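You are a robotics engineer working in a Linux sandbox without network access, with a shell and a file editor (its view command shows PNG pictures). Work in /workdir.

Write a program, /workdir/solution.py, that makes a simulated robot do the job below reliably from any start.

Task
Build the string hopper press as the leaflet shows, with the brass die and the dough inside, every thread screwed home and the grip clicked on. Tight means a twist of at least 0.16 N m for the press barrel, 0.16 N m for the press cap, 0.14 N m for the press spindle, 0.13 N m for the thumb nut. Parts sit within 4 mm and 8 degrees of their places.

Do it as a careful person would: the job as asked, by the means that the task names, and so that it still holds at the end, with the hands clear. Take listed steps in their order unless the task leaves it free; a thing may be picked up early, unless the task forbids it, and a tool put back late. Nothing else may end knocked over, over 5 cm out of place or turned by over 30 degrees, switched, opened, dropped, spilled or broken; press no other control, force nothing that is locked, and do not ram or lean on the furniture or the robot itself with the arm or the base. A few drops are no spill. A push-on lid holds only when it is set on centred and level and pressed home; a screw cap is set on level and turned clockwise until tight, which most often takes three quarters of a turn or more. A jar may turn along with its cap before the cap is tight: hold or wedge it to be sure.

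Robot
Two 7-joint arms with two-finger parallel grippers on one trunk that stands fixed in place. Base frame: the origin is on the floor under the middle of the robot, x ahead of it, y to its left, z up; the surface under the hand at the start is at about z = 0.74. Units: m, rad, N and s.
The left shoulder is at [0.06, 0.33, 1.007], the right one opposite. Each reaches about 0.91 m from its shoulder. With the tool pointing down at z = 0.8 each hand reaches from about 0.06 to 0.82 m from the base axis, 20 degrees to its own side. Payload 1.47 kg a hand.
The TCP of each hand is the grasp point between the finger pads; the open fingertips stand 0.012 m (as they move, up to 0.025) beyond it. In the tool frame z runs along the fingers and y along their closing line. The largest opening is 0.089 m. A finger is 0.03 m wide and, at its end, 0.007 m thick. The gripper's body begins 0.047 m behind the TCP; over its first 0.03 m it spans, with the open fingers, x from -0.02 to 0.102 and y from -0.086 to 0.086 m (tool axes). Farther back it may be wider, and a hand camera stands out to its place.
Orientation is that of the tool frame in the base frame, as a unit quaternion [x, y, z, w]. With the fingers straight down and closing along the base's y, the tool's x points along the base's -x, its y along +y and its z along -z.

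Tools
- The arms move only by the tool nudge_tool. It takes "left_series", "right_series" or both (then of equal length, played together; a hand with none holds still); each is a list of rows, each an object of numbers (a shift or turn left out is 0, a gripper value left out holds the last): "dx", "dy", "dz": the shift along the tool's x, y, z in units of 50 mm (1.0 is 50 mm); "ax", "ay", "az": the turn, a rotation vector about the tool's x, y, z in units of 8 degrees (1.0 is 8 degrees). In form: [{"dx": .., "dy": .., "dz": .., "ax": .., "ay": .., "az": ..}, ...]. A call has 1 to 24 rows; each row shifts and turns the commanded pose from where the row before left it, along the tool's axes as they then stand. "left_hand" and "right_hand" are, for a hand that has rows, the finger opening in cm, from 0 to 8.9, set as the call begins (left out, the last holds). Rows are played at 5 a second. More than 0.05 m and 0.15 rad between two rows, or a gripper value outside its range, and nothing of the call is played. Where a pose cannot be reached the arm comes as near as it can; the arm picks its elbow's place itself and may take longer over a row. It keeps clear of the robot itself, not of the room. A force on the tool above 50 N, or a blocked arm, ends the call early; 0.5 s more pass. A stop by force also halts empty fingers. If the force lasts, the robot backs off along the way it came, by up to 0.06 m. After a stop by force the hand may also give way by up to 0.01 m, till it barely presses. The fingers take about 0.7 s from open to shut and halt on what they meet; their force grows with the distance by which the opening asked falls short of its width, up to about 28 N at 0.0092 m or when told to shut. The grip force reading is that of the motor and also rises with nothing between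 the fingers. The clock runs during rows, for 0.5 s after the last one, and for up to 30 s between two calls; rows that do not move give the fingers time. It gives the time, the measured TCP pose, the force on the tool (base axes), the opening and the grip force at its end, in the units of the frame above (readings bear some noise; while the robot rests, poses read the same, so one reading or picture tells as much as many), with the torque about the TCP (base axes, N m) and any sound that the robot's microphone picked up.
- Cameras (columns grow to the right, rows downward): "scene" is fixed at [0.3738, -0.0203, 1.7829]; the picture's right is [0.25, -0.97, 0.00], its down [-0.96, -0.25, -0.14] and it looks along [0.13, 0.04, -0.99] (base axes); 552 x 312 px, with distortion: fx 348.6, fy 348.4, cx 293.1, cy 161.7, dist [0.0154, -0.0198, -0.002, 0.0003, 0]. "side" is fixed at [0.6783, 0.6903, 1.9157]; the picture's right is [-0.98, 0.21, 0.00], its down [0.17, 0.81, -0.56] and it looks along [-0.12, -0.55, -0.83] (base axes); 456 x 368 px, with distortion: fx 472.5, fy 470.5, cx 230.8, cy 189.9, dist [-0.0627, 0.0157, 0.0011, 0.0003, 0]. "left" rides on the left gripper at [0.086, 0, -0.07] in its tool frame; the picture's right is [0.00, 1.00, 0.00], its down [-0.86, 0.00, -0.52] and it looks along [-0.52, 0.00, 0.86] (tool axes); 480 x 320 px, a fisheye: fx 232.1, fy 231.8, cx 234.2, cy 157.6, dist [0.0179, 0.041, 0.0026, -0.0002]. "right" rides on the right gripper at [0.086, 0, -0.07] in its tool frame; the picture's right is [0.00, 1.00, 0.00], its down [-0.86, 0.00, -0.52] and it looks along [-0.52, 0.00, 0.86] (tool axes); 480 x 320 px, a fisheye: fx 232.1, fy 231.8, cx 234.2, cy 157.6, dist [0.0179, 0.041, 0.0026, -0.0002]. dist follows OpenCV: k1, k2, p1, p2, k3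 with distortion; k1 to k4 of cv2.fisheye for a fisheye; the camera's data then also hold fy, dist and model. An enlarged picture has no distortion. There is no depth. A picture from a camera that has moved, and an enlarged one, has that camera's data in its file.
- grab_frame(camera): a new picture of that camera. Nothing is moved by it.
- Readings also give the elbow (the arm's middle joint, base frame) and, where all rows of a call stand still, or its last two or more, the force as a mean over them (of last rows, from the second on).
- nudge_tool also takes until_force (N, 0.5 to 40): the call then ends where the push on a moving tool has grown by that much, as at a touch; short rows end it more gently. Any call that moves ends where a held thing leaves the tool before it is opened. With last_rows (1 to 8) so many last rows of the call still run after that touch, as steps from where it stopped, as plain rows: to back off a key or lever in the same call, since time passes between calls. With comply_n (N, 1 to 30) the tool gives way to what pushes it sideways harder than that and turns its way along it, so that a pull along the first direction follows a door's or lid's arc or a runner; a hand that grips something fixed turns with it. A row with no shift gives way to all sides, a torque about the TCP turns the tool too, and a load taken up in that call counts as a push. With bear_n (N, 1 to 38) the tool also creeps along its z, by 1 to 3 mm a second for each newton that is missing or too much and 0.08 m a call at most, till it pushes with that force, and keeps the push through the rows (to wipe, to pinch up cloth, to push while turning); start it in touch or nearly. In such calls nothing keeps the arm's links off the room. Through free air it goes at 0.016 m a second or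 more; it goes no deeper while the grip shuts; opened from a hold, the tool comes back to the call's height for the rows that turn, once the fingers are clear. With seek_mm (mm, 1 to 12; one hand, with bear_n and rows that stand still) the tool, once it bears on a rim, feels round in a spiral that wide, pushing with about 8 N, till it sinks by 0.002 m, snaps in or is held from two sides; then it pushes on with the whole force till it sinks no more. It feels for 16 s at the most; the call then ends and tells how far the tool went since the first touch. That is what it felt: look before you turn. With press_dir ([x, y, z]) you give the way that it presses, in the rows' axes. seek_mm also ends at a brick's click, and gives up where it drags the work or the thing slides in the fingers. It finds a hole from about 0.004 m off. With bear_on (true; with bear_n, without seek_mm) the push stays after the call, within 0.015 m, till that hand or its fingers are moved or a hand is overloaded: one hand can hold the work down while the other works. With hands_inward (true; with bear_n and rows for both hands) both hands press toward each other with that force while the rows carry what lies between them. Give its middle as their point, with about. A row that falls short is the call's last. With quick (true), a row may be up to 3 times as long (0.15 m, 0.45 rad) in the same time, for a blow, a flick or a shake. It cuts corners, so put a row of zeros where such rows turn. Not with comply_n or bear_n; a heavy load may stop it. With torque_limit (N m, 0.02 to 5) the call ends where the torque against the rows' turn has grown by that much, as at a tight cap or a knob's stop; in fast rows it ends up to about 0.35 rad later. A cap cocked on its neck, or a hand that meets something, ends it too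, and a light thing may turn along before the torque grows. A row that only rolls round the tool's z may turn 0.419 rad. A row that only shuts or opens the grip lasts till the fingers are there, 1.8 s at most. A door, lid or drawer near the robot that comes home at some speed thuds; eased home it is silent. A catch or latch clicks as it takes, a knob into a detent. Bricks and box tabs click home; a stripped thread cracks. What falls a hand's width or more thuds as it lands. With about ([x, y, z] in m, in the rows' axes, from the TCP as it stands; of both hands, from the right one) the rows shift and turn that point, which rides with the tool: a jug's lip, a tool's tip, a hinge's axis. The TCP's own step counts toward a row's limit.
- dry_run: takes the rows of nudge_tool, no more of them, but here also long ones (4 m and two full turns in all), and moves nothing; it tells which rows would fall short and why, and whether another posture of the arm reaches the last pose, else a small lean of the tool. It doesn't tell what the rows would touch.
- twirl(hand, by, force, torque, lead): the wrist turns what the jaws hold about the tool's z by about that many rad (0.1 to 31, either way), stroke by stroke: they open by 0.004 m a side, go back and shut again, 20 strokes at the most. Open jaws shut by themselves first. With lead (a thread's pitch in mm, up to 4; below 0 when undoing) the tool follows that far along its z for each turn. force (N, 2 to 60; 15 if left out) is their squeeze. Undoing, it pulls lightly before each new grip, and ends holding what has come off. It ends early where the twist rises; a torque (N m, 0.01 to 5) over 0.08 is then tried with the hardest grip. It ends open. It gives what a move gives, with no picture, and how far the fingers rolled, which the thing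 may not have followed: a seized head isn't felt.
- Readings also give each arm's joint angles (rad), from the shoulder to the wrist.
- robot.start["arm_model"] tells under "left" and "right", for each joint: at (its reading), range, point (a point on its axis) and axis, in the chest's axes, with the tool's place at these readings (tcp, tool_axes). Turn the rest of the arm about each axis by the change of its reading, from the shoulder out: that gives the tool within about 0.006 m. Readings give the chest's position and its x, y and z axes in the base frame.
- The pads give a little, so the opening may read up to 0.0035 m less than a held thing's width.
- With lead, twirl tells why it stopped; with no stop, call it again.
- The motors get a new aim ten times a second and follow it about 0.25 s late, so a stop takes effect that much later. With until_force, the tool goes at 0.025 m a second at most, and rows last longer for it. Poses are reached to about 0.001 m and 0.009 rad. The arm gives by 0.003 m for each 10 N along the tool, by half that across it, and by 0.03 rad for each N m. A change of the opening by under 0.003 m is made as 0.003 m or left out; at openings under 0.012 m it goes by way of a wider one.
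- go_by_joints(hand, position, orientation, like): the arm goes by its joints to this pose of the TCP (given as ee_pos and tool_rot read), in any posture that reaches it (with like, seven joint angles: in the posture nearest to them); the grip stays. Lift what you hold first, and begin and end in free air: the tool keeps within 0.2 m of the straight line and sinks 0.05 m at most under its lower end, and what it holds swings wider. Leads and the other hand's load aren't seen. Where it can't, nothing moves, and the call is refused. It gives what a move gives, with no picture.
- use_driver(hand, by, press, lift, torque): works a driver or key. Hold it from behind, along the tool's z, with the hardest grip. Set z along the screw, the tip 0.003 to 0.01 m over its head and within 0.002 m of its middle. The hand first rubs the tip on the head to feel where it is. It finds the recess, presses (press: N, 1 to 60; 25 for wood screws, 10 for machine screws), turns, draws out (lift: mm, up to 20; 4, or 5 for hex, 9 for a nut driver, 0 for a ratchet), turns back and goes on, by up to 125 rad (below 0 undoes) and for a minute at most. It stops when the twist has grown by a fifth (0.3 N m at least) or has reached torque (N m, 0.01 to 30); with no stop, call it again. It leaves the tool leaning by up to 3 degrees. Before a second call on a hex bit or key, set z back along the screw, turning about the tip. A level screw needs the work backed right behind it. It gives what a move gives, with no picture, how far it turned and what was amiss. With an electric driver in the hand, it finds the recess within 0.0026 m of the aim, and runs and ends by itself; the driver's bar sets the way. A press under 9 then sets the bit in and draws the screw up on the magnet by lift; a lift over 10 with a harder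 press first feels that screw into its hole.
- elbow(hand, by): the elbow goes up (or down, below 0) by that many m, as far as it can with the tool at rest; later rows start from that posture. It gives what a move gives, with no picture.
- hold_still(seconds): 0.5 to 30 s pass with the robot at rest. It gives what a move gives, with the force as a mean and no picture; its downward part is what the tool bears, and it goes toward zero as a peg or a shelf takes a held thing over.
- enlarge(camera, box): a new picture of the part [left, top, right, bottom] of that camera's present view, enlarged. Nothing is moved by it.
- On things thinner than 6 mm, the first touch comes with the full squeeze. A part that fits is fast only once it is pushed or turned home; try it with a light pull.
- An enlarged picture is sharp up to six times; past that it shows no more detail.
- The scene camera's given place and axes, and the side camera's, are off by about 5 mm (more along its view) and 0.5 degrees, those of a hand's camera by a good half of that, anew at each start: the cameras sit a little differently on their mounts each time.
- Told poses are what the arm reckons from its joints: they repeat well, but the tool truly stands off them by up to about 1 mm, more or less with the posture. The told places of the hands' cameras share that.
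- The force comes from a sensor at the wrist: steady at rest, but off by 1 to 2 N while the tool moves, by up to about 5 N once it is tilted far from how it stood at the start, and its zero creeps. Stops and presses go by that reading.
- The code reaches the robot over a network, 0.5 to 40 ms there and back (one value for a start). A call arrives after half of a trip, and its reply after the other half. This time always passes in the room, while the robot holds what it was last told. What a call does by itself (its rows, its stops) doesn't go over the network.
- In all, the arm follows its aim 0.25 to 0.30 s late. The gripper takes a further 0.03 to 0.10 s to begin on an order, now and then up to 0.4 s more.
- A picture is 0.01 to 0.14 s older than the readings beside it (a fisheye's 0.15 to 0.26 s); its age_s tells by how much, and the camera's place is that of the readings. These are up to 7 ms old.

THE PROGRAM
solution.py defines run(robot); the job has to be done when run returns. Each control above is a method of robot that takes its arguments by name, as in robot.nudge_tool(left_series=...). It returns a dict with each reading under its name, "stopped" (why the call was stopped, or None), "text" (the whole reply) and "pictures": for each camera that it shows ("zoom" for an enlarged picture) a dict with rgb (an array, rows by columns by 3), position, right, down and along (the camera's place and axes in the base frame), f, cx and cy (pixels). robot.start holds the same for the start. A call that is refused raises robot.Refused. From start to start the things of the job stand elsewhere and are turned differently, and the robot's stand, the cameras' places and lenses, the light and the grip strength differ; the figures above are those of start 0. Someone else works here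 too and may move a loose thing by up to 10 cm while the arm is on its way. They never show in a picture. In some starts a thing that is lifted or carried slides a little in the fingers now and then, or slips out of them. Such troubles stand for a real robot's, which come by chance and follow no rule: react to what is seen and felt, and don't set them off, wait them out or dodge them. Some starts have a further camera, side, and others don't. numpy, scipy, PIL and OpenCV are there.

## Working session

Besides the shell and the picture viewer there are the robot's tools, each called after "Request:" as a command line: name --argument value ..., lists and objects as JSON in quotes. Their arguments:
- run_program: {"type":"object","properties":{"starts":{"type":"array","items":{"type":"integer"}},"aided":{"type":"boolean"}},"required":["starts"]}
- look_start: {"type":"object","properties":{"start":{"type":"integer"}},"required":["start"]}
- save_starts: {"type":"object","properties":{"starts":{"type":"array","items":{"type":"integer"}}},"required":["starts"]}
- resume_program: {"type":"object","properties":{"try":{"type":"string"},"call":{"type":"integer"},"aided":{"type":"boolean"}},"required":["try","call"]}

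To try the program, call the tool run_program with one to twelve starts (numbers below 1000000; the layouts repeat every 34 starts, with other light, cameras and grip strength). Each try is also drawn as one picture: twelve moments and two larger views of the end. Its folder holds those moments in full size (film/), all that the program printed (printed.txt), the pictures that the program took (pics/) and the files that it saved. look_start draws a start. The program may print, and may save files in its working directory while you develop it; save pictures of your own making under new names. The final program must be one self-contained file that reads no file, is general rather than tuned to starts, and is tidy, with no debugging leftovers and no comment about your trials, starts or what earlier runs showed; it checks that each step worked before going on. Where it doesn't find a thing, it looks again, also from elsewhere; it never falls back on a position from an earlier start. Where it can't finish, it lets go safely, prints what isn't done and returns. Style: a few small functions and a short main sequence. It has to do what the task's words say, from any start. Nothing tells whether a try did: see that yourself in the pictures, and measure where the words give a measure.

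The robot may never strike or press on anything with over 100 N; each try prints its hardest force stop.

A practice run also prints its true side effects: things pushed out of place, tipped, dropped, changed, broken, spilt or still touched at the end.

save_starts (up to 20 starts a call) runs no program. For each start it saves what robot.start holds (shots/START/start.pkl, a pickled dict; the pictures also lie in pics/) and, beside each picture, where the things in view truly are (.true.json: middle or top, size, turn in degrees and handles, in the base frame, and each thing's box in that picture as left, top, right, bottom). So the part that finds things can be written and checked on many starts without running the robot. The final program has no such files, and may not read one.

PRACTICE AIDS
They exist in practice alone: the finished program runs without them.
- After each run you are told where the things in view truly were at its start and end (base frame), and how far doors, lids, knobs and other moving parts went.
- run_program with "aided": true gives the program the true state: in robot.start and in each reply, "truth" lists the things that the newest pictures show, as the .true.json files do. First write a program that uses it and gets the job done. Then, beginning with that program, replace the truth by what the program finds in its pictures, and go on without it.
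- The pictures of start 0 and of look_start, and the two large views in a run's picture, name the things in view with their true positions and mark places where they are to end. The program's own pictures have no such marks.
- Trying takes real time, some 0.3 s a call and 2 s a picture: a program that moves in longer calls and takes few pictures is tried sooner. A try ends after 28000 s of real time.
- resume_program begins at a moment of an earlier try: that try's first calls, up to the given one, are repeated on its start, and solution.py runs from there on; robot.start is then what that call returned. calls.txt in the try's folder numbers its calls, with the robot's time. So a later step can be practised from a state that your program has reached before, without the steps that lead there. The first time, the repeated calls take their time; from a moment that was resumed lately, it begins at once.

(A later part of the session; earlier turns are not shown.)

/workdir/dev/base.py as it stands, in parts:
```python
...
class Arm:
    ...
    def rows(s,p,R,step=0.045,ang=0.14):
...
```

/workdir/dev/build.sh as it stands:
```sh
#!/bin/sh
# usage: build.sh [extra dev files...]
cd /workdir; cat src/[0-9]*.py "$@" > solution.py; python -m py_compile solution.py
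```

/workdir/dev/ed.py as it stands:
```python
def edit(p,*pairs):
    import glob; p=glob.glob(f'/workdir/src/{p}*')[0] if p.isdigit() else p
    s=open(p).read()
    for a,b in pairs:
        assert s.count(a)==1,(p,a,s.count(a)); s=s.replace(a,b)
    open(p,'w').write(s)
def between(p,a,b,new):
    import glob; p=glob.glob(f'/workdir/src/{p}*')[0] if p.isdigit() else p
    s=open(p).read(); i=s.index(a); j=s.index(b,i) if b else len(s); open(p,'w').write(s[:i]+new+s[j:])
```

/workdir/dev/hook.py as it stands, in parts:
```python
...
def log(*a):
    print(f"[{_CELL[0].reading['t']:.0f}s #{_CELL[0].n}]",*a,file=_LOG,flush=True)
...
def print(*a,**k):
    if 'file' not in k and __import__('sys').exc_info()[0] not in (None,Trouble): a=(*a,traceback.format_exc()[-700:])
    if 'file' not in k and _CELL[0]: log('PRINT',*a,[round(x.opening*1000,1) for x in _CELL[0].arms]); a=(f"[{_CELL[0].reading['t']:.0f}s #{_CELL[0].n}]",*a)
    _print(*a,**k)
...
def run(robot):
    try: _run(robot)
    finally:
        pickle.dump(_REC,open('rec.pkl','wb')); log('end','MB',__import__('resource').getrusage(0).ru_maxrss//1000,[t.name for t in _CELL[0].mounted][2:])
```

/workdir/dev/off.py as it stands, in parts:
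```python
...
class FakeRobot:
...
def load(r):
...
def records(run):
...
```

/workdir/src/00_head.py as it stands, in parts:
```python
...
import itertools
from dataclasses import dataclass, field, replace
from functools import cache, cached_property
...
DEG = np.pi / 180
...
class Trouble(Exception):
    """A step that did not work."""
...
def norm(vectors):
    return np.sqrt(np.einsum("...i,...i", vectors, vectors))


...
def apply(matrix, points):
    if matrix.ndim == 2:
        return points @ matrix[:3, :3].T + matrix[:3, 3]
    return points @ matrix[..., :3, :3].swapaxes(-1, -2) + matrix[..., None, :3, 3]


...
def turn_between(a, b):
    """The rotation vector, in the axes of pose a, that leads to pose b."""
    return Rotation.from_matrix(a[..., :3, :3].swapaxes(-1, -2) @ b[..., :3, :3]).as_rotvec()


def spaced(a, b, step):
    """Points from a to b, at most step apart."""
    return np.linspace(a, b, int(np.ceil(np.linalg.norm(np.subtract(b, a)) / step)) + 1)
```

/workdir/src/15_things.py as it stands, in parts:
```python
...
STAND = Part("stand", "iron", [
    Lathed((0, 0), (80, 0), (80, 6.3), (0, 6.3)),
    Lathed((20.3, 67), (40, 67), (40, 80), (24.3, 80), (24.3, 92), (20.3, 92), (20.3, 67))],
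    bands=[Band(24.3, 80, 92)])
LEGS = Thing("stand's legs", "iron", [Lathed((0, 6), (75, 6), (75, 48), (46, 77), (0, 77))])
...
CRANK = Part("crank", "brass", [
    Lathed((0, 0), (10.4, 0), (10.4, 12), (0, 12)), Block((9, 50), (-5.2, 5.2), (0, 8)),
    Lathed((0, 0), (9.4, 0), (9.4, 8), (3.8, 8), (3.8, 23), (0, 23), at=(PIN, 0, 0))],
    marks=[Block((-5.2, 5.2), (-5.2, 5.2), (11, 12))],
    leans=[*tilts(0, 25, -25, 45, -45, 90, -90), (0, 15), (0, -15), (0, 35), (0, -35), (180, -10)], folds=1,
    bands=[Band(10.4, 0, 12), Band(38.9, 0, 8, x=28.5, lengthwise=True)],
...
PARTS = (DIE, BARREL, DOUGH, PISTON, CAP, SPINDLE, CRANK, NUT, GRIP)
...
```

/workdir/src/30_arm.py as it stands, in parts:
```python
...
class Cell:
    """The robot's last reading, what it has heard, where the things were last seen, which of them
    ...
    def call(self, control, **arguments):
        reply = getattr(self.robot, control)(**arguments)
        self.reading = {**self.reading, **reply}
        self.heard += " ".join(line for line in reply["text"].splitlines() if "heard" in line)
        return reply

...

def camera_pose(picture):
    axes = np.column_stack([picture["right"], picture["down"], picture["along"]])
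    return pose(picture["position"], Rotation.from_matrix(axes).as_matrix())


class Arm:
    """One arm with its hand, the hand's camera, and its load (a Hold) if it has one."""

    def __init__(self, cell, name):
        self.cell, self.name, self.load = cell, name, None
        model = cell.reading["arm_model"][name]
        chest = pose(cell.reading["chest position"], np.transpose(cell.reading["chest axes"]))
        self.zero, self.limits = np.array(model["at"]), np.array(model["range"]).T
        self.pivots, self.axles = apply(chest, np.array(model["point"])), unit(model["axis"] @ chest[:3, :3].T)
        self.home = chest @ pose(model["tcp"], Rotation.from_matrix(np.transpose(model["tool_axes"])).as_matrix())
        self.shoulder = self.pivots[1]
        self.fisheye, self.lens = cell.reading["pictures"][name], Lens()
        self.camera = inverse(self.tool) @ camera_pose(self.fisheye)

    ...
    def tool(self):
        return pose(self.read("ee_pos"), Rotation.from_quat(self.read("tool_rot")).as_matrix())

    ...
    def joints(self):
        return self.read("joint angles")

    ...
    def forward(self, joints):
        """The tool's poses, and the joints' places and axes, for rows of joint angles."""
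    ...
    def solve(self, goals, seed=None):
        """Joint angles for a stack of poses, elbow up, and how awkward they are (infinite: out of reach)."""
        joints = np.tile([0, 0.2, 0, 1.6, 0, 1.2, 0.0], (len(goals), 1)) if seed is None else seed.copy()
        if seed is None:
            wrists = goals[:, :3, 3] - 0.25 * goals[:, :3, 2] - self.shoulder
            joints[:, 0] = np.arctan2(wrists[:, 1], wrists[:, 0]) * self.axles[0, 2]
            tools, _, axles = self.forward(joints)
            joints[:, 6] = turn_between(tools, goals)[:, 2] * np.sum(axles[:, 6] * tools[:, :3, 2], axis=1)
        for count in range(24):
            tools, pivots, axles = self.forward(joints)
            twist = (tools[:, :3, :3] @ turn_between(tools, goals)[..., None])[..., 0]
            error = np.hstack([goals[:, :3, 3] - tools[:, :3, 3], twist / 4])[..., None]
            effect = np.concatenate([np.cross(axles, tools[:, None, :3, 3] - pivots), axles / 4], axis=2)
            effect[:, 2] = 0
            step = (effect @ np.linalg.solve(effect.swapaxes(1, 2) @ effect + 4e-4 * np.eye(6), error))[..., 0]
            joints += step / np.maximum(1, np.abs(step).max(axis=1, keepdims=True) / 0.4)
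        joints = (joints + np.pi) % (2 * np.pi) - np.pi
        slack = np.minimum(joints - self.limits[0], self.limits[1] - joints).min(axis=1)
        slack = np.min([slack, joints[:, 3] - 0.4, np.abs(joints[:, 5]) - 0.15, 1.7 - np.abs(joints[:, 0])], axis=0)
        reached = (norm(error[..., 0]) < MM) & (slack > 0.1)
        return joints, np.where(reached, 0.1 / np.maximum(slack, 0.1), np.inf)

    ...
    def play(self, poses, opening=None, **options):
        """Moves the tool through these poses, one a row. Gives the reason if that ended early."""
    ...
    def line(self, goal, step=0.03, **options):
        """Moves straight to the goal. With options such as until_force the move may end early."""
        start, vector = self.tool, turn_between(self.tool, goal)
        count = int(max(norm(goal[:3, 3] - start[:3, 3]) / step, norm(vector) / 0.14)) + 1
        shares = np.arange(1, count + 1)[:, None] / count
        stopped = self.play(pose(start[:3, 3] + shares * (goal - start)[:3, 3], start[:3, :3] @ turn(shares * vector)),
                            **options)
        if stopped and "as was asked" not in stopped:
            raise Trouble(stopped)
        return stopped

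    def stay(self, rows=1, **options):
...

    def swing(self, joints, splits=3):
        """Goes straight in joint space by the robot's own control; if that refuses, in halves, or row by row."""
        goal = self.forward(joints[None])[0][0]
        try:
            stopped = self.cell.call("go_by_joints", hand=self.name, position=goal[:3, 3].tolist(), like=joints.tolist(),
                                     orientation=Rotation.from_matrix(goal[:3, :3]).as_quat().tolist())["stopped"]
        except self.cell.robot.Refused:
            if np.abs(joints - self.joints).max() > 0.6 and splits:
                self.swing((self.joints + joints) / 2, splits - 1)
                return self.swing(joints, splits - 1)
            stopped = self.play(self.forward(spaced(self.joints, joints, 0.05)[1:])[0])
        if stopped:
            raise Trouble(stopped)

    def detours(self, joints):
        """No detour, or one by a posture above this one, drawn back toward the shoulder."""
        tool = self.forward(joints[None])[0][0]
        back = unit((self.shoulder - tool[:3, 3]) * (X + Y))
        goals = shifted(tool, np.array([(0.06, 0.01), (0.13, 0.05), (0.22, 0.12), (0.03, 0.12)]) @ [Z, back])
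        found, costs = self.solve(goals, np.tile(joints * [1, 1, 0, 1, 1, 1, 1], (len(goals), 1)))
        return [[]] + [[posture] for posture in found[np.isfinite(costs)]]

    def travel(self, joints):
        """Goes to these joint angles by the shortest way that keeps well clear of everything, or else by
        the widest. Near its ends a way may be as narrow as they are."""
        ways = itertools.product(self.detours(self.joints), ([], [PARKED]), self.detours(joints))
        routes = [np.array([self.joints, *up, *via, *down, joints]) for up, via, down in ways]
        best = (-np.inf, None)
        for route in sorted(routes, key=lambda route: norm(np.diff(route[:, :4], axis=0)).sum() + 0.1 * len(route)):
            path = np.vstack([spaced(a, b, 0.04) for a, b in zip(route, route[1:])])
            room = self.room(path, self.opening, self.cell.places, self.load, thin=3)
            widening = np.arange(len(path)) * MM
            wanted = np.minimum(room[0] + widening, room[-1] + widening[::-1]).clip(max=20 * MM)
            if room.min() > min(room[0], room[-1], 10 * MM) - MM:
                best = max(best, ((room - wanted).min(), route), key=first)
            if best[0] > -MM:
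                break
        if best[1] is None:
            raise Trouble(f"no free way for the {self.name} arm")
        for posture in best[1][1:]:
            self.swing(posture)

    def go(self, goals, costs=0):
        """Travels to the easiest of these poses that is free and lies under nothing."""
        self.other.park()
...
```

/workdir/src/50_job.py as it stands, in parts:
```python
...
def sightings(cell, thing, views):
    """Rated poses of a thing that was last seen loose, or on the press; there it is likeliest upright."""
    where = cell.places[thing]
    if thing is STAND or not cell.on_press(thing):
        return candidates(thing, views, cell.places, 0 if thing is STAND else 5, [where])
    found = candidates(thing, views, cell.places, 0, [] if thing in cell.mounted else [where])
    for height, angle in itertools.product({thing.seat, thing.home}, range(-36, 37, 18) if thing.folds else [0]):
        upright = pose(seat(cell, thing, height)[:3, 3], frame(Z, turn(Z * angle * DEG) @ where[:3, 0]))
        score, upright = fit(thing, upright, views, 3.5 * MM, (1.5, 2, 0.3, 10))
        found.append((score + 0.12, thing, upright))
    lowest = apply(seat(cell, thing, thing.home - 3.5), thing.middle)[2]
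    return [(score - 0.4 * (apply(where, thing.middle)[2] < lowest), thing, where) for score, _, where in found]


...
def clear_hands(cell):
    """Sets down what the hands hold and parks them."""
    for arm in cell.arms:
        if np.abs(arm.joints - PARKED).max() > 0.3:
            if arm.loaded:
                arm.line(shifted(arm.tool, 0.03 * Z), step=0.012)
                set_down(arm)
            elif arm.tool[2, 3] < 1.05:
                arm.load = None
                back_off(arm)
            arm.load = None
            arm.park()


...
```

```bash
cd /workdir && grep -h -v " ok " runs/042_start*/printed.txt | cut -c1-150; export OMP_NUM_THREADS=1 OPENBLAS_NUM_THREADS=1; cat > dev/t22.py <<'E'
import sys; sys.path.insert(0,'/workdir/dev')
from off import *
np.set_printoptions(precision=2)
cell=Cell(FakeRobot(0)); arm=cell.arms[1]; rows=[]
for f in glob.glob('/workdir/runs/042_start*/post.pkl'):
    for j,res,got in pickle.load(open(f,'rb')):
        T,piv,ax=arm.forward(j[None]); t=T[0]
        cam=apply(t,np.array([0.086,0,-0.08]))
        def seg(p,a,b): s=np.clip((p-a)@(b-a)/((b-a)@(b-a)),0,1); return norm(p-a-s*(b-a))
        rows.append((j[5],j,res,np.array([seg(cam,piv[0,3],piv[0,5]),seg(cam,piv[0,1],piv[0,3]),norm(piv[0,5]-piv[0,1])]),piv[0,5]))
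for r in sorted(rows,key=first)[:45]: print(*r[1:])
E
timeout 100 python dev/t22.py
```

```text
[ 0.05 -0.11  0.    2.96  0.01 -1.14  0.96] OTHER [-1.66 -1.05  1.32  2.89 -0.44 -1.38  2.1 ] 5.0
[ 0.33  0.09  0.    2.8   0.45 -1.26  0.3 ] OTHER [ 1.64  1.36 -1.77  2.85 -0.27 -1.1   1.87] 3.8
[ 0.52  0.04  0.    2.89  0.02 -1.32  2.6 ] OTHER [-0.78  1.45  1.77  2.82  0.27 -1.55  1.09] 4.7
[ 0.58  0.19  0.    2.51 -0.21 -0.97 -0.14] OTHER [-0.52  0.49  1.29  2.52  0.07 -0.94 -0.74] 4.1
[ 0.53 -0.04  0.    2.95 -0.02 -1.1  -0.52] OTHER [ 0.27 -0.04  0.27  2.95 -0.02 -1.1  -0.5 ] 2.7
[ 0.16 -0.21  0.    2.98 -0.47 -1.28  0.45] OTHER [ 1.93 -1.41 -1.11  3.    0.4  -1.2  -1.16] 2.7
[ 0.98  0.02  0.    2.77  0.27 -1.28  2.04] OTHER [-0.3   1.32  1.78  2.66  0.27 -1.65  0.68] 3.9
[-0.15  0.35  0.    2.61  0.06 -1.21  2.11] OTHER [-0.65  0.4   0.56  2.61  0.12 -1.22  1.9 ] 4.1
[ 0.82  0.06  0.    2.44 -0.36 -0.88  0.06] OTHER [ 2.06  0.96 -1.72  2.31 -0.56 -1.29  1.12] 4.4
[ 0.49  0.18  0.    2.65  0.39 -1.26  2.22] OTHER [-0.74  1.2   1.61  2.54  0.29 -1.64  1.06] 2.8
[-0.1  -0.09  0.    2.62 -0.25 -0.97 -1.52] OTHER [ 1.25  1.02 -1.87  2.5  -0.5  -1.37 -0.38] 3.9
[ 0.52  0.04  0.    2.89  0.02 -1.32  2.6 ] OTHER [0.17 0.38 0.21] [ 0.24 -0.23  0.98]
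[ 0.16 -0.21  0.    2.98 -0.47 -1.28  0.45] OTHER [0.22 0.35 0.19] [ 0.24 -0.3   1.01]
[ 0.98  0.02  0.    2.77  0.27 -1.28  2.04] OTHER [0.19 0.39 0.25] [ 0.2  -0.12  1.  ]
[ 0.33  0.09  0.    2.8   0.45 -1.26  0.3 ] OTHER [0.22 0.36 0.24] [ 0.29 -0.25  0.98]
[ 0.49  0.18  0.    2.65  0.39 -1.26  2.22] OTHER [0.18 0.41 0.28] [ 0.31 -0.2   0.98]
[ 0.46  0.32  0.    2.68  0.15 -1.24  1.35] ok [0.21 0.4  0.27] [ 0.3  -0.21  0.94]
[-0.15  0.35  0.    2.61  0.06 -1.21  2.11] OTHER [0.18 0.43 0.29] [ 0.34 -0.37  0.94]
[ 0.37  0.46  0.    2.49  0.15 -1.17 -2.21] ok [0.18 0.45 0.33] [ 0.36 -0.22  0.93]
[ 0.36 -0.22  0.    2.8   1.24 -1.16  1.23] ok [0.21 0.3  0.24] [ 0.28 -0.25  1.06]
[ 0.05 -0.11  0.    2.96  0.01 -1.14  0.96] OTHER [0.22 0.38 0.19] [ 0.25 -0.32  1.  ]
[ 0.65  0.24  0.    2.32  1.69 -1.13  2.17] ok [0.18 0.35 0.37] [ 0.36 -0.1   1.03]
[ 0.09  0.23  0.    2.84  0.36 -1.12 -1.07] ok [0.22 0.4  0.23] [ 0.28 -0.31  0.94]
[ 0.81  0.27  0.    2.61 -0.04 -1.12  0.74] ok [0.22 0.41 0.29] [ 0.26 -0.12  0.96]
[ 0.48  0.37  0.    2.56  0.13 -1.1  -2.26] ok [0.18 0.45 0.31] [ 0.33 -0.19  0.94]
[ 0.53 -0.04  0.    2.95 -0.02 -1.1  -0.52] OTHER [0.23 0.38 0.2 ] [ 0.23 -0.23  0.99]
[-0.   -0.02  0.    2.89  0.09 -1.09 -2.37] ok [0.18 0.39 0.21] [ 0.27 -0.33  0.99]
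[-0.2  -0.16  0.    2.83 -0.32 -1.07 -1.22] ok [0.21 0.39 0.23] [ 0.29 -0.38  1.04]
[ 0.29 -0.01  0.    2.87  0.33 -1.02 -1.52] ok [0.2  0.41 0.22] [ 0.27 -0.27  0.99]
[ 0.99  0.31  0.    2.43  0.19 -1.01 -2.57] ok [0.17 0.48 0.35] [ 0.25 -0.04  0.99]
[-0.02 -0.04  0.    2.45  1.61 -0.99  0.79] ok [0.22 0.33 0.34] [ 0.39 -0.33  1.1 ]
[ 0.26 -0.07  0.    2.76  0.45 -0.99 -1.41] ok [0.21 0.43 0.25] [ 0.3  -0.27  1.03]
[-0.1  -0.09  0.    2.62 -0.25 -0.97 -1.52] OTHER [0.2  0.44 0.29] [ 0.34 -0.36  1.07]
[ 0.58  0.19  0.    2.51 -0.21 -0.97 -0.14] OTHER [0.23 0.43 0.32] [ 0.33 -0.15  1.01]
[ 0.21  0.06  0.    2.42 -0.97 -0.95 -0.29] ok [0.23 0.41 0.35] [ 0.4  -0.26  1.07]
[ 1.1   0.13  0.    2.77  0.44 -0.94 -1.35] ok [0.21 0.43 0.25] [ 0.17 -0.11  0.98]
[ 0.37 -0.12  0.    2.8   0.33 -0.93  1.79] ok [0.2  0.4  0.24] [ 0.28 -0.24  1.03]
[ 0.71  0.28  0.    2.45 -0.22 -0.9  -2.58] ok [0.17 0.47 0.34] [ 0.32 -0.11  0.99]
[ 0.6  -0.11  0.    2.88  0.34 -0.89  1.37] ok [0.21 0.39 0.22] [ 0.24 -0.21  1.01]
[ 0.82  0.06  0.    2.44 -0.36 -0.88  0.06] OTHER [0.23 0.45 0.34] [ 0.29 -0.08  1.07]
[ 0.76  0.01  0.    2.62  1.55 -0.85 -2.03] ok [0.19 0.42 0.29] [ 0.27 -0.13  1.04]
[ 0.43  0.12  0.    2.46  0.28 -0.84 -0.88] ok [0.22 0.46 0.34] [ 0.37 -0.19  1.04]
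[ 1.03  0.01  0.    2.86  0.26 -0.83 -0.29] ok [0.23 0.43 0.22] [ 0.18 -0.14  0.99]
[ 0.25 -0.09  0.    2.69  0.32 -0.82 -0.74] ok [0.23 0.45 0.27] [ 0.32 -0.26  1.05]
[ 0.33 -0.14  0.    2.7  -0.51 -0.78 -2.48] ok [0.18 0.41 0.27] [ 0.31 -0.24  1.06]
[ 0.95 -0.55  0.    2.99  0.38 -0.78  0.4 ] ok [0.23 0.39 0.18] [ 0.16 -0.19  1.07]
[ 0.39  0.13  0.    2.57  0.05 -0.77  1.07] ok [0.22 0.47 0.31] [ 0.34 -0.21  1.02]
[ 0.68 -0.3   0.    2.67  1.03 -0.77  1.89] ok [0.19 0.37 0.28] [ 0.26 -0.17  1.11]
[-0.07 -0.28  0.    2.92 -0.48 -0.74  2.49] ok [0.17 0.37 0.2 ] [ 0.26 -0.34  1.04]
[ 0.63  0.13  0.    2.68 -0.14 -0.73 -1.45] ok [0.21 0.45 0.27] [ 0.28 -0.17  0.99]
[ 0.91  0.07  0.    2.53 -0.04 -0.72  0.75] ok [0.22 0.48 0.32] [ 0.25 -0.08  1.04]
[ 0.72  0.04  0.    2.44 -0.34 -0.69 -1.26] ok [0.21 0.48 0.34] [ 0.31 -0.11  1.07]
[-0.   -0.34  0.    2.51 -1.94 -0.69 -0.66] ok [0.23 0.3  0.32] [ 0.34 -0.33  1.17]
[ 0.41 -0.28  0.    2.66  0.82 -0.65 -2.28] ok [0.18 0.45 0.28] [ 0.3  -0.23  1.11]
[ 0.47 -0.38  0.    2.99 -0.14 -0.64 -0.44] ok [0.23 0.41 0.19] [ 0.22 -0.25  1.04]
[ 0.82  0.15  0.    2.4   0.74 -0.6  -0.77] ok [0.22 0.49 0.35] [ 0.3  -0.07  1.05]
```

```bash
cd /workdir && cat dev/ed.py && python - <<'E'
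import sys; sys.path.insert(0,'dev')
from ed import *
edit('30',
("""        slack = np.min([slack, joints[:, 3] - 0.4, np.abs(joints[:, 5]) - 0.15, 1.7 - np.abs(joints[:, 0])], axis=0)
""","""        base, elbow, wrist = joints[:, [0, 3, 5]].T
        slack = np.min([slack, 1.7 - np.abs(base), elbow - 0.4, 2.9 - elbow, np.abs(wrist) - 0.15, wrist + 0.85], axis=0)
"""),
('''    """One arm with its hand, the hand's camera, and its load (a Hold) if it has one."""

    def __init__(self, cell, name):
        self.cell, self.name, self.load = cell, name, None
''','''    """One arm with its hand, the hand's camera, and its load (a Hold) if it has one. It is in the clear
    from the end of a travel till it moves in on something."""

    def __init__(self, cell, name):
        self.cell, self.name, self.load, self.in_the_clear = cell, name, None, True
'''),
("""        start, vector = self.tool, turn_between(self.tool, goal)
""","""        start, vector, self.in_the_clear = self.tool, turn_between(self.tool, goal), False
"""),
("""            self.swing(posture)

""","""            self.swing(posture)
        self.in_the_clear = True

"""))
between('30',"    def swing(self","    def detours(",'''    def swing(self, joints, splits=3):
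        """Goes straight in joint space. The robot's own control keeps to that way only if the tool neither
        dips nor strays far on it; otherwise it is gone in halves, or at last row by row."""
        tools = self.forward(np.linspace(self.joints, joints, 12))[0]
        way, turn_to = tools[:, :3, 3], Rotation.from_matrix(tools[-1, :3, :3]).as_quat()
        if norm(way - np.linspace(way[0], way[-1], 12)).max() < 0.18 and way[:, 2].min() > way[[0, -1], 2].min() - 0.04:
            with suppress(self.cell.robot.Refused):
                return check(self.cell.call("go_by_joints", hand=self.name, position=way[-1].tolist(),
                                            orientation=turn_to.tolist(), like=joints.tolist())["stopped"])
        if splits and np.abs(joints - self.joints).max() > 0.6:
            self.swing((self.joints + joints) / 2, splits - 1)
            self.swing(joints, splits - 1)
        else:
            check(self.play(self.forward(spaced(self.joints, joints, 0.05)[1:])[0]))

''')
edit('30',("""        if stopped and "as was asked" not in stopped:
            raise Trouble(stopped)
        return stopped
""","""        return check(stopped)
"""),
("""def camera_pose(picture):""",'''def check(stopped):
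    """Hands on why a move was stopped, provided that such a stop was asked for."""
    if stopped and "as was asked" not in stopped:
        raise Trouble(stopped)
    return stopped


def camera_pose(picture):'''))
edit('00',("from dataclasses","from contextlib import suppress\nfrom dataclasses"))
edit('50',("range(-36, 37, 18) if thing.folds else [0]","range(0, 360 // (thing.folds or 360), 9)"),
("            elif arm.tool[2, 3] < 1.05:","            elif not arm.in_the_clear and arm.tool[2, 3] < 1.05:"))
E
sed -n '/def swing/,/def detours/p' src/30_arm.py
cat >> dev/hook.py <<'E'
_sw=Arm.swing
def _s(s,j,splits=3):
    a=s.joints; _sw(s,j,splits)
    if splits==2 and _SPL[0]==0: pass
    if splits<3: _SPL[0]+=1
    if np.abs(s.joints-j).max()>0.3: log('  ODD posture',s.name,splits,'from',a.round(2).tolist(),'asked',j.round(2).tolist(),'got',s.joints.round(2).tolist())
_SPL=[0]; Arm.swing=_s
E
sed -i "s/log('end','MB'/log('end','splits',_SPL[0]\/\/2,'MB'/" dev/hook.py; sh dev/build.sh dev/hook.py
```

```text
def edit(p,*pairs):
    import glob; p=glob.glob(f'/workdir/src/{p}*')[0] if p.isdigit() else p
    s=open(p).read()
    for a,b in pairs:
        assert s.count(a)==1,(p,a,s.count(a)); s=s.replace(a,b)
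    open(p,'w').write(s)
def between(p,a,b,new):
    import glob; p=glob.glob(f'/workdir/src/{p}*')[0] if p.isdigit() else p
    s=open(p).read(); i=s.index(a); j=s.index(b,i) if b else len(s); open(p,'w').write(s[:i]+new+s[j:])
    def swing(self, joints, splits=3):
        """Goes straight in joint space. The robot's own control keeps to that way only if the tool neither
        dips nor strays far on it; otherwise it is gone in halves, or at last row by row."""
        tools = self.forward(np.linspace(self.joints, joints, 12))[0]
        way, turn_to = tools[:, :3, 3], Rotation.from_matrix(tools[-1, :3, :3]).as_quat()
        if norm(way - np.linspace(way[0], way[-1], 12)).max() < 0.18 and way[:, 2].min() > way[[0, -1], 2].min() - 0.04:
            with suppress(self.cell.robot.Refused):
                return check(self.cell.call("go_by_joints", hand=self.name, position=way[-1].tolist(),
                                            orientation=turn_to.tolist(), like=joints.tolist())["stopped"])
        if splits and np.abs(joints - self.joints).max() > 0.6:
            self.swing((self.joints + joints) / 2, splits - 1)
            self.swing(joints, splits - 1)
        else:
            check(self.play(self.forward(spaced(self.joints, joints, 0.05)[1:])[0]))

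    def detours(self, joints):
```

```bash
cd /workdir && python - <<'E'
import sys; sys.path.insert(0,'dev')
from ed import *
edit('50',("range(0, 360 // (thing.folds or 360), 9)","range(0, 360 // thing.folds, 9) if thing.folds else [0]"),
("            elif not arm.in_the_clear and arm.tool[2, 3] < 1.05:","            elif arm.tool[2, 3] < (0.9 if arm.in_the_clear else 1.05):"))
E
sh dev/build.sh dev/hook.py; export OMP_NUM_THREADS=1 OPENBLAS_NUM_THREADS=1; cat > dev/t23.py <<'E'
import sys; sys.path.insert(0,'/workdir/dev')
from off import *
cell=Cell(FakeRobot(53))
for r in records('039_start53'):
    if r['tag']=='upright' and r['thing'] is CRANK:
        cell.places=r['places']; cell.places[CRANK]=r['guess']; cell.mounted=[STAND,LEGS,*PARTS[:-1]]
        t=time.process_time(); s=sorted(sightings(cell,CRANK,r['views']),key=first)[::-1]
        print(r['n'],r['truth']['yaw'],[(round(x[0],2),round(np.arctan2(x[2][1,0],x[2][0,0])/DEG)) for x in s[:5]],round(time.process_time()-t,1))
E
timeout 500 python dev/t23.py
```

```text
408 -147.0 [(np.float64(0.99), -147), (np.float64(0.48), -139), (np.float64(0.42), 44), (np.float64(0.42), -161), (np.float64(0.42), 3)] 5.2
437 -86.0 [(np.float64(1.16), -86), (np.float64(1.16), -86), (np.float64(0.5), -37), (np.float64(0.49), -41), (np.float64(0.46), -74)] 5.0
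455 -86.0 [(np.float64(1.15), -86), (np.float64(1.14), -86), (np.float64(0.5), 26), (np.float64(0.5), -79), (np.float64(0.46), 37)] 5.2
472 -86.0 [(np.float64(1.04), -86), (np.float64(0.49), -79), (np.float64(0.49), -104), (np.float64(0.48), 11), (np.float64(0.48), 31)] 4.9
489 -86.0 [(np.float64(1.1), -86), (np.float64(1.09), -86), (np.float64(0.54), 8), (np.float64(0.52), -79), (np.float64(0.5), 6)] 5.3
507 -86.0 [(np.float64(1.09), -86), (np.float64(1.09), -86), (np.float64(0.52), 7), (np.float64(0.49), 6), (np.float64(0.46), -78)] 5.4
525 -86.0 [(np.float64(1.08), -86), (np.float64(1.08), -86), (np.float64(0.49), 7), (np.float64(0.47), -79), (np.float64(0.47), 6)] 5.3
543 -86.0 [(np.float64(1.1), -86), (np.float64(1.09), -86), (np.float64(0.53), 7), (np.float64(0.5), 6), (np.float64(0.47), -79)] 5.2
561 -86.0 [(np.float64(1.16), -86), (np.float64(1.13), -86), (np.float64(0.46), -38), (np.float64(0.46), -35), (np.float64(0.44), -25)] 5.1
578 -86.0 [(np.float64(1.09), -86), (np.float64(1.08), -86), (np.float64(0.52), -80), (np.float64(0.5), 6), (np.float64(0.47), 12)] 4.9
596 -86.0 [(np.float64(1.08), -86), (np.float64(1.07), -86), (np.float64(0.53), 7), (np.float64(0.5), 6), (np.float64(0.46), -79)] 5.1
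614 -86.0 [(np.float64(1.05), -86), (np.float64(0.49), -104), (np.float64(0.49), -79), (np.float64(0.48), 30), (np.float64(0.48), 32)] 5.3
```

```bash
cd /workdir && sed -i 's|range(0, 360 // thing.folds, 9)|range(0, 360 // thing.folds, 6)|' src/50_job.py && sh dev/build.sh dev/hook.py && sed -n 108,136p runs/039_start53/log.txt | cut -c1-230
```

```text
[591s #287]   fit approach spindle 0.73 moved [-0.1  0.6 -0. ] turned [ 0.  -0.  -0.1] ERR [-0.3  0.1  0.6]
[656s #290]    ['fingers rolled: 18.675']
[699s #291]   stop twirl the twist at the wrist rose to the torque asked for
[699s #291]    ['fingers rolled: 6.336', 'stopped: the twist at the wrist rose to the torque asked for']
[707s #298]   seen spindle [0.82, 0.14, 0.81, 0.74, 0.82] [587.6  14.3 916.2] tilt 0.3 yaw -144 moved [-0.1 -0.   1.4] ERR [-0.4  0.1  0.9]
[707s #298]   upright spindle 0.82 [587.6  14.  916.1] tilt 0.0 yaw 128 ERR [-0.4 -0.   0.7]
[707s #298] mount crank
[717s #305]   seen crank [1.06, 0.55, 0.33, 1.06, 0.7, 0.32, 0.54, 1.06, 1.06, 1.07, 0.56, 0.55, 0.56] [ 687.2 -181.9  750.7] tilt 0.3 yaw -161 moved [-0.1 -0.6 -0.5] ERR [-0.7 -0.1  0.2]
[717s #305] plan_hold right crank cost 2.4 w 21/33 lean 0 slant 0 tip [0. 0. 3.] cpu 4
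[717s #305] plan_seat right [587.6  14.  967. ] tilt 0.0 yaw -142 cpu 0
[728s #309]   fit approach crank -0.13 moved [ 0.9  0.1 -0. ] turned [ 0. -0. -0.] ERR [  6.2 -82.    0.2]
[728s #309] PRINT Trouble: the crank is not where it was [87.6, 32.8]
[728s #309] clear_hands
[733s #311] survey
[745s #321] find_stand 0.06@[567.  63.] 0.86@[588.  15.] 0.86@[588.  15.]ERR [ 0.2  0.9 -0. ] cpu 1
[745s #321] recognise crank 1.06 [-0.1  0.2 -0.7]; b nut 0.92 [-0.9  0.4  1.1]; grip 0.86 [0.5 0.8 1.9]; r die 0.93  FOUND ['crank', 'star die', 'thumb nut', 'grip'] cpu 5
[745s #321] mount crank
[758s #328]   seen crank [1.06, 0.41, 1.06, 1.05, 0.57, 0.54, 0.57, 1.06, 1.06, 1.05, 0.5, 0.56, 0.51] [ 682.6 -114.8  751.5] tilt 0.6 yaw 170 moved [-0.4 -0.8  1.7] ERR [-0.4 -0.6  1. ]
[758s #328] plan_hold right crank cost 2.2 w 21/33 lean 1 slant 0 tip [0. 0. 3.] cpu 1
[758s #328] plan_seat right [587.6  14.  967. ] tilt 0.0 yaw -142 cpu 0
[769s #333]   fit approach crank 0.87 moved [ 0.2  0.2 -0.1] turned [ 0.  -0.1  0. ] ERR [-0.2 -0.4  1. ]
[774s #336] grasp right w 20.8 f 27.5 cpu 0
[775s #337] plan_seat right [587.6  14.  967. ] tilt 0.0 yaw -142 cpu 0
[775s #337] set_on right
[780s #341]   fit measure_load crank 1.00 moved [-0.1  0.  -1.5] turned [ 1.6 -1.9 -0.4] ERR [-0.8 -0.6  0.9] truth tilt 3
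[780s #342]   fit measure_press spindle 0.78 moved [ 0.4  0.4 -0. ] turned [0. 0. 0.] ERR [-0.1  0.3  0.7]
[792s #347]   stop nudge_tool stopped in row 6 (right hand): the force on the tool changed
[792s #347] lower right True off [-0.6 -0.4  0.7] force [-0.4  1.3  1.1] cpu 0
[803s #356]   seen crank [1.04, 0.56] [588.   15.1 969.9] tilt 8.0 yaw -141 moved [-0.6 -0.6 -1.1] ERR [-0.1  0.1  0.4]
```

Request:
run_program --starts '[53,66,67,68,69,70,71]' --aided true

```text
start 53: the program ran to its end; ended at 1486 s after 601 calls; force stops 0; side effects: none; picture: runs/043_start53/film.png
truly, at the start (base frame, m): press stand middle [0.663, 0.053, 0.796], turned -90.0 degrees; brass die middle [0.598, 0.188, 0.757], turned 1.0 degrees; rice dough roll middle [0.679, 0.278, 0.772], turned -22.0 degrees; press piston middle [0.658, 0.193, 0.76], turned 90.0 degrees; press crank middle [0.661, -0.191, 0.762], turned -161.0 degrees; press barrel middle [0.748, 0.193, 0.792], turned 90.0 degrees; press cap middle [0.653, -0.087, 0.767], turned 90.0 degrees; press spindle middle [0.71, -0.089, 0.762], turned 30.0 degrees; thumb nut middle [0.76, -0.238, 0.759], turned -155.0 degrees; crank grip middle [0.712, -0.278, 0.751], turned -74.0 degrees; green napkin middle [0.638, -0.513, 0.763], its own corners [[0.653, -0.517, 0.741], [0.671, -0.41, 0.741], [0.606, -0.445, 0.754], [0.621, -0.633, 0.741]], 23% lying open; beech board middle [0.663, 0.053, 0.757], turned -90.0 degrees
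truly, at the end (base frame, m): press stand middle [0.587, 0.013, 0.796], turned -89.0 degrees; brass die middle [0.587, 0.012, 0.843], turned -9.0 degrees; rice dough roll middle [0.587, 0.013, 0.872], turned -55.0 degrees; press piston middle [0.587, 0.013, 0.904], turned 58.0 degrees; press crank middle [0.564, -0.003, 0.979], turned -146.0 degrees; press barrel middle [0.587, 0.013, 0.873], turned 62.0 degrees; press cap middle [0.587, 0.013, 0.92], turned 107.0 degrees; press spindle middle [0.587, 0.013, 0.953], turned 125.0 degrees; thumb nut middle [0.587, 0.013, 0.988], turned -123.0 degrees; crank grip middle [0.54, -0.02, 0.992], turned 143.0 degrees
[171s #106] Trouble: stopped (left hand): the held thing left the tool; the commanded pose is now the measured one
[312s #159] Trouble: the barrel is not where it was
[1122s #472] Trouble: stopped in row 5 (right hand): the held thing left the tool; the commanded pose is now the measured one

start 66: the program ran to its end; ended at 1192 s after 459 calls; force stops 0; side effects: none; picture: runs/043_start66/film.png
truly, at the start (base frame, m): press stand middle [0.663, 0.053, 0.796], turned -90.0 degrees; brass die middle [0.639, 0.35, 0.757], turned 180.0 degrees; rice dough roll middle [0.71, 0.332, 0.772], turned -81.0 degrees; press piston middle [0.788, 0.117, 0.76], turned -150.0 degrees; press crank middle [0.5, -0.122, 0.76], turned 3.0 degrees; press barrel middle [0.659, 0.182, 0.777], turned -132.0 degrees; press cap middle [0.659, -0.081, 0.767], turned -164.0 degrees; press spindle middle [0.797, -0.097, 0.762], turned -31.0 degrees; thumb nut middle [0.664, -0.264, 0.749], turned 151.0 degrees; crank grip middle [0.623, -0.147, 0.761], turned 151.0 degrees
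truly, at the end (base frame, m): press stand middle [0.582, 0.018, 0.796], turned -90.0 degrees; brass die middle [0.581, 0.019, 0.843], turned 144.0 degrees; rice dough roll middle [0.58, 0.017, 0.872], turned -101.0 degrees; press piston middle [0.582, 0.018, 0.904], turned -139.0 degrees; press crank middle [0.564, 0.041, 0.979], turned 127.0 degrees; press barrel middle [0.582, 0.018, 0.873], turned 56.0 degrees; press cap middle [0.582, 0.018, 0.92], turned 176.0 degrees; press spindle middle [0.582, 0.018, 0.953], turned -46.0 degrees; thumb nut middle [0.582, 0.018, 0.988], turned 139.0 degrees; crank grip middle [0.547, 0.064, 0.992], turned 173.0 degrees

start 67: the program ran to its end; ended at 1268 s after 486 calls; force stops 0; side effects: none; picture: runs/043_start67/film.png
truly, at the start (base frame, m): press stand middle [0.614, -0.063, 0.796], turned -178.0 degrees; brass die middle [0.488, 0.116, 0.757], turned -123.0 degrees; rice dough roll middle [0.632, 0.305, 0.76], turned 178.0 degrees; press piston middle [0.624, 0.161, 0.76], turned -156.0 degrees; press crank middle [0.727, -0.268, 0.762], turned 173.0 degrees; press barrel middle [0.728, 0.095, 0.777], turned -92.0 degrees; press cap middle [0.597, -0.22, 0.767], turned 154.0 degrees; press spindle middle [0.733, -0.037, 0.762], turned 125.0 degrees; thumb nut middle [0.595, -0.327, 0.759], turned 151.0 degrees; crank grip middle [0.678, -0.371, 0.751], turned -71.0 degrees; steel star die middle [0.528, 0.192, 0.757], turned 90.0 degrees; beech board middle [0.616, -0.044, 0.757], turned -90.0 degrees
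truly, at the end (base frame, m): press stand middle [0.615, -0.063, 0.796], turned -178.0 degrees; brass die middle [0.615, -0.063, 0.843], turned -102.0 degrees; rice dough roll middle [0.614, -0.064, 0.872], turned 118.0 degrees; press piston middle [0.615, -0.063, 0.904], turned -143.0 degrees; press crank middle [0.593, -0.045, 0.979], turned 140.0 degrees; press barrel middle [0.615, -0.063, 0.873], turned 48.0 degrees; press cap middle [0.615, -0.063, 0.92], turned 164.0 degrees; press spindle middle [0.615, -0.063, 0.953], turned 141.0 degrees; thumb nut middle [0.615, -0.063, 0.988], turned 143.0 degrees; crank grip middle [0.57, -0.026, 0.992], turned -114.0 degrees
[99s #56] Trouble: stopped in row 5 (left hand): the held thing left the tool; the commanded pose is now the measured one

start 68: the program ran to its end; ended at 1140 s after 447 calls; force stops 0; side effects: none; picture: runs/043_start68/film.png
truly, at the start (base frame, m): press stand middle [0.606, 0.022, 0.796], turned -90.0 degrees; brass die middle [0.503, 0.175, 0.757], turned -94.0 degrees; rice dough roll middle [0.602, 0.266, 0.772], turned -152.0 degrees; press piston middle [0.6, 0.162, 0.76], turned 90.0 degrees; press crank middle [0.482, -0.166, 0.762], turned 147.0 degrees; press barrel middle [0.713, 0.184, 0.777], turned -131.0 degrees; press cap middle [0.602, -0.153, 0.767], turned 40.0 degrees; press spindle middle [0.724, -0.165, 0.762], turned -84.0 degrees; thumb nut middle [0.744, -0.244, 0.759], turned 27.0 degrees; crank grip middle [0.545, -0.258, 0.761], turned -31.0 degrees; steel star die middle [0.514, 0.256, 0.757], turned 90.0 degrees; beech board middle [0.606, 0.022, 0.757], turned -90.0 degrees
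truly, at the end (base frame, m): press stand middle [0.595, 0.016, 0.796], turned -89.0 degrees; brass die middle [0.596, 0.015, 0.843], turned -78.0 degrees; rice dough roll middle [0.596, 0.016, 0.872], turned -166.0 degrees; press piston middle [0.595, 0.017, 0.904], turned 79.0 degrees; press crank middle [0.569, 0.006, 0.979], turned -162.0 degrees; press barrel middle [0.595, 0.016, 0.873], turned 66.0 degrees; press cap middle [0.595, 0.016, 0.92], turned 73.0 degrees; press spindle middle [0.595, 0.016, 0.953], turned -71.0 degrees; thumb nut middle [0.595, 0.016, 0.988], turned 72.0 degrees; crank grip middle [0.541, -0.003, 0.992], turned -63.0 degrees

start 69: the program ran to its end; ended at 1136 s after 457 calls; force stops 0; side effects: none; picture: runs/043_start69/film.png
truly, at the start (base frame, m): press stand middle [0.609, 0.005, 0.796], turned -91.0 degrees; brass die middle [0.592, 0.315, 0.754], turned -172.0 degrees; rice dough roll middle [0.722, 0.271, 0.772], turned -128.0 degrees; press piston middle [0.62, 0.165, 0.76], turned 161.0 degrees; press crank middle [0.465, -0.138, 0.762], turned -167.0 degrees; press barrel middle [0.71, 0.184, 0.777], turned -115.0 degrees; press cap middle [0.598, -0.135, 0.767], turned 89.0 degrees; press spindle middle [0.723, -0.208, 0.762], turned -23.0 degrees; thumb nut middle [0.591, -0.22, 0.759], turned -161.0 degrees; crank grip middle [0.544, -0.198, 0.761], turned -93.0 degrees; steel star die middle [0.522, 0.241, 0.757], turned 89.0 degrees; beech board middle [0.609, 0.005, 0.757], turned -91.0 degrees
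truly, at the end (base frame, m): press stand middle [0.593, 0.005, 0.796], turned -90.0 degrees; brass die middle [0.593, 0.005, 0.843], turned 142.0 degrees; rice dough roll middle [0.595, 0.004, 0.872], turned -146.0 degrees; press piston middle [0.593, 0.005, 0.904], turned 127.0 degrees; press crank middle [0.565, 0.003, 0.979], turned -177.0 degrees; press barrel middle [0.593, 0.005, 0.873], turned 48.0 degrees; press cap middle [0.593, 0.005, 0.92], turned 91.0 degrees; press spindle middle [0.593, 0.005, 0.953], turned -87.0 degrees; thumb nut middle [0.593, 0.005, 0.988], turned -169.0 degrees; crank grip middle [0.535, 0.002, 0.992], turned -72.0 degrees

start 70: the program ran to its end; ended at 1152 s after 579 calls; force stops 0; side effects: none; picture: runs/043_start70/film.png
truly, at the start (base frame, m): press stand middle [0.655, -0.011, 0.796], turned -90.0 degrees; brass die middle [0.579, 0.123, 0.757], turned 98.0 degrees; rice dough roll middle [0.67, 0.287, 0.772], turned -155.0 degrees; press piston middle [0.641, 0.155, 0.76], turned -98.0 degrees; press crank middle [0.558, -0.226, 0.762], turned 32.0 degrees; press barrel middle [0.726, 0.144, 0.777], turned 64.0 degrees; press cap middle [0.645, -0.151, 0.767], turned 90.0 degrees; press spindle middle [0.788, 0.114, 0.762], turned -63.0 degrees; thumb nut middle [0.626, -0.278, 0.759], turned 170.0 degrees; crank grip middle [0.74, -0.343, 0.751], turned -21.0 degrees; steel star die middle [0.566, 0.224, 0.757], turned 90.0 degrees; beech board middle [0.655, -0.011, 0.757], turned -90.0 degrees
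truly, at the end (base frame, m): press stand middle [0.608, -0.028, 0.796], turned -90.0 degrees; brass die middle [0.102, -0.141, 0.069], turned 152.0 degrees; rice dough roll middle [0.669, 0.286, 0.772], turned -155.0 degrees; press piston middle [0.64, 0.154, 0.76], turned -98.0 degrees; press crank middle [0.557, -0.226, 0.762], turned 32.0 degrees; press barrel middle [0.725, 0.144, 0.777], turned 64.0 degrees; press cap middle [0.644, -0.152, 0.767], turned 90.0 degrees; press spindle middle [0.787, 0.113, 0.762], turned -61.0 degrees; thumb nut middle [0.624, -0.279, 0.759], turned 170.0 degrees; crank grip middle [0.74, -0.343, 0.751], turned -21.0 degrees
[113s #66] Trouble: the brass die is not where it was
[184s #101] Trouble: stopped in row 3 (left hand): the held thing left the tool; the commanded pose is now the measured one
[288s #153] Trouble: the brass die is not where it was
[384s #204] Trouble: the brass die is not where it was
[485s #255] Trouble: the brass die is not where it was
[584s #306] Trouble: the brass die is not where it was
[686s #357] Trouble: the brass die is not where it was
[787s #408] Trouble: the brass die is not where it was
[892s #459] Trouble: the brass die is not where it was
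[989s #510] Trouble: the brass die is not where it was
[1105s #562] Trouble: no way to take hold of the brass die
[1152s #579] Trouble: no way to take hold of the brass die
[1152s #579] Not done: the brass die is not mounted
[1152s #579] Not done: the barrel is not mounted
[1152s #579] Not done: the dough is not mounted
[1152s #579] Not done: the piston is not mounted
[1152s #579] Not done: the cap is not mounted
[1152s #579] Not done: the spindle is not mounted
[1152s #579] Not done: the crank is not mounted
[1152s #579] Not done: the thumb nut is not mounted
[1152s #579] Not done: the grip is not mounted

start 71: the program ran to its end; ended at 1163 s after 474 calls; force stops 0; side effects: none; picture: runs/043_start71/film.png
truly, at the start (base frame, m): press stand middle [0.66, 0.011, 0.796], turned 93.0 degrees; brass die middle [0.492, 0.155, 0.757], turned -168.0 degrees; rice dough roll middle [0.678, 0.265, 0.772], turned 102.0 degrees; press piston middle [0.613, 0.138, 0.76], turned 89.0 degrees; press crank middle [0.5, -0.176, 0.762], turned 150.0 degrees; press barrel middle [0.703, 0.137, 0.792], turned 89.0 degrees; press cap middle [0.594, -0.155, 0.767], turned 43.0 degrees; press spindle middle [0.674, -0.199, 0.762], turned 96.0 degrees; thumb nut middle [0.598, -0.248, 0.759], turned -142.0 degrees; crank grip middle [0.553, -0.283, 0.761], turned 147.0 degrees; steel star die middle [0.529, 0.235, 0.757], turned 89.0 degrees
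truly, at the end (base frame, m): press stand middle [0.605, -0.025, 0.796], turned 99.0 degrees; brass die middle [0.606, -0.026, 0.843], turned -147.0 degrees; rice dough roll middle [0.606, -0.026, 0.872], turned 112.0 degrees; press piston middle [0.605, -0.025, 0.904], turned 45.0 degrees; press crank middle [0.593, 0.0, 0.979], turned 115.0 degrees; press barrel middle [0.605, -0.025, 0.873], turned 76.0 degrees; press cap middle [0.605, -0.025, 0.92], turned 49.0 degrees; press spindle middle [0.605, -0.025, 0.953], turned 116.0 degrees; thumb nut middle [0.605, -0.025, 0.988], turned 177.0 degrees; crank grip middle [0.581, 0.027, 0.992], turned 132.0 degrees
```

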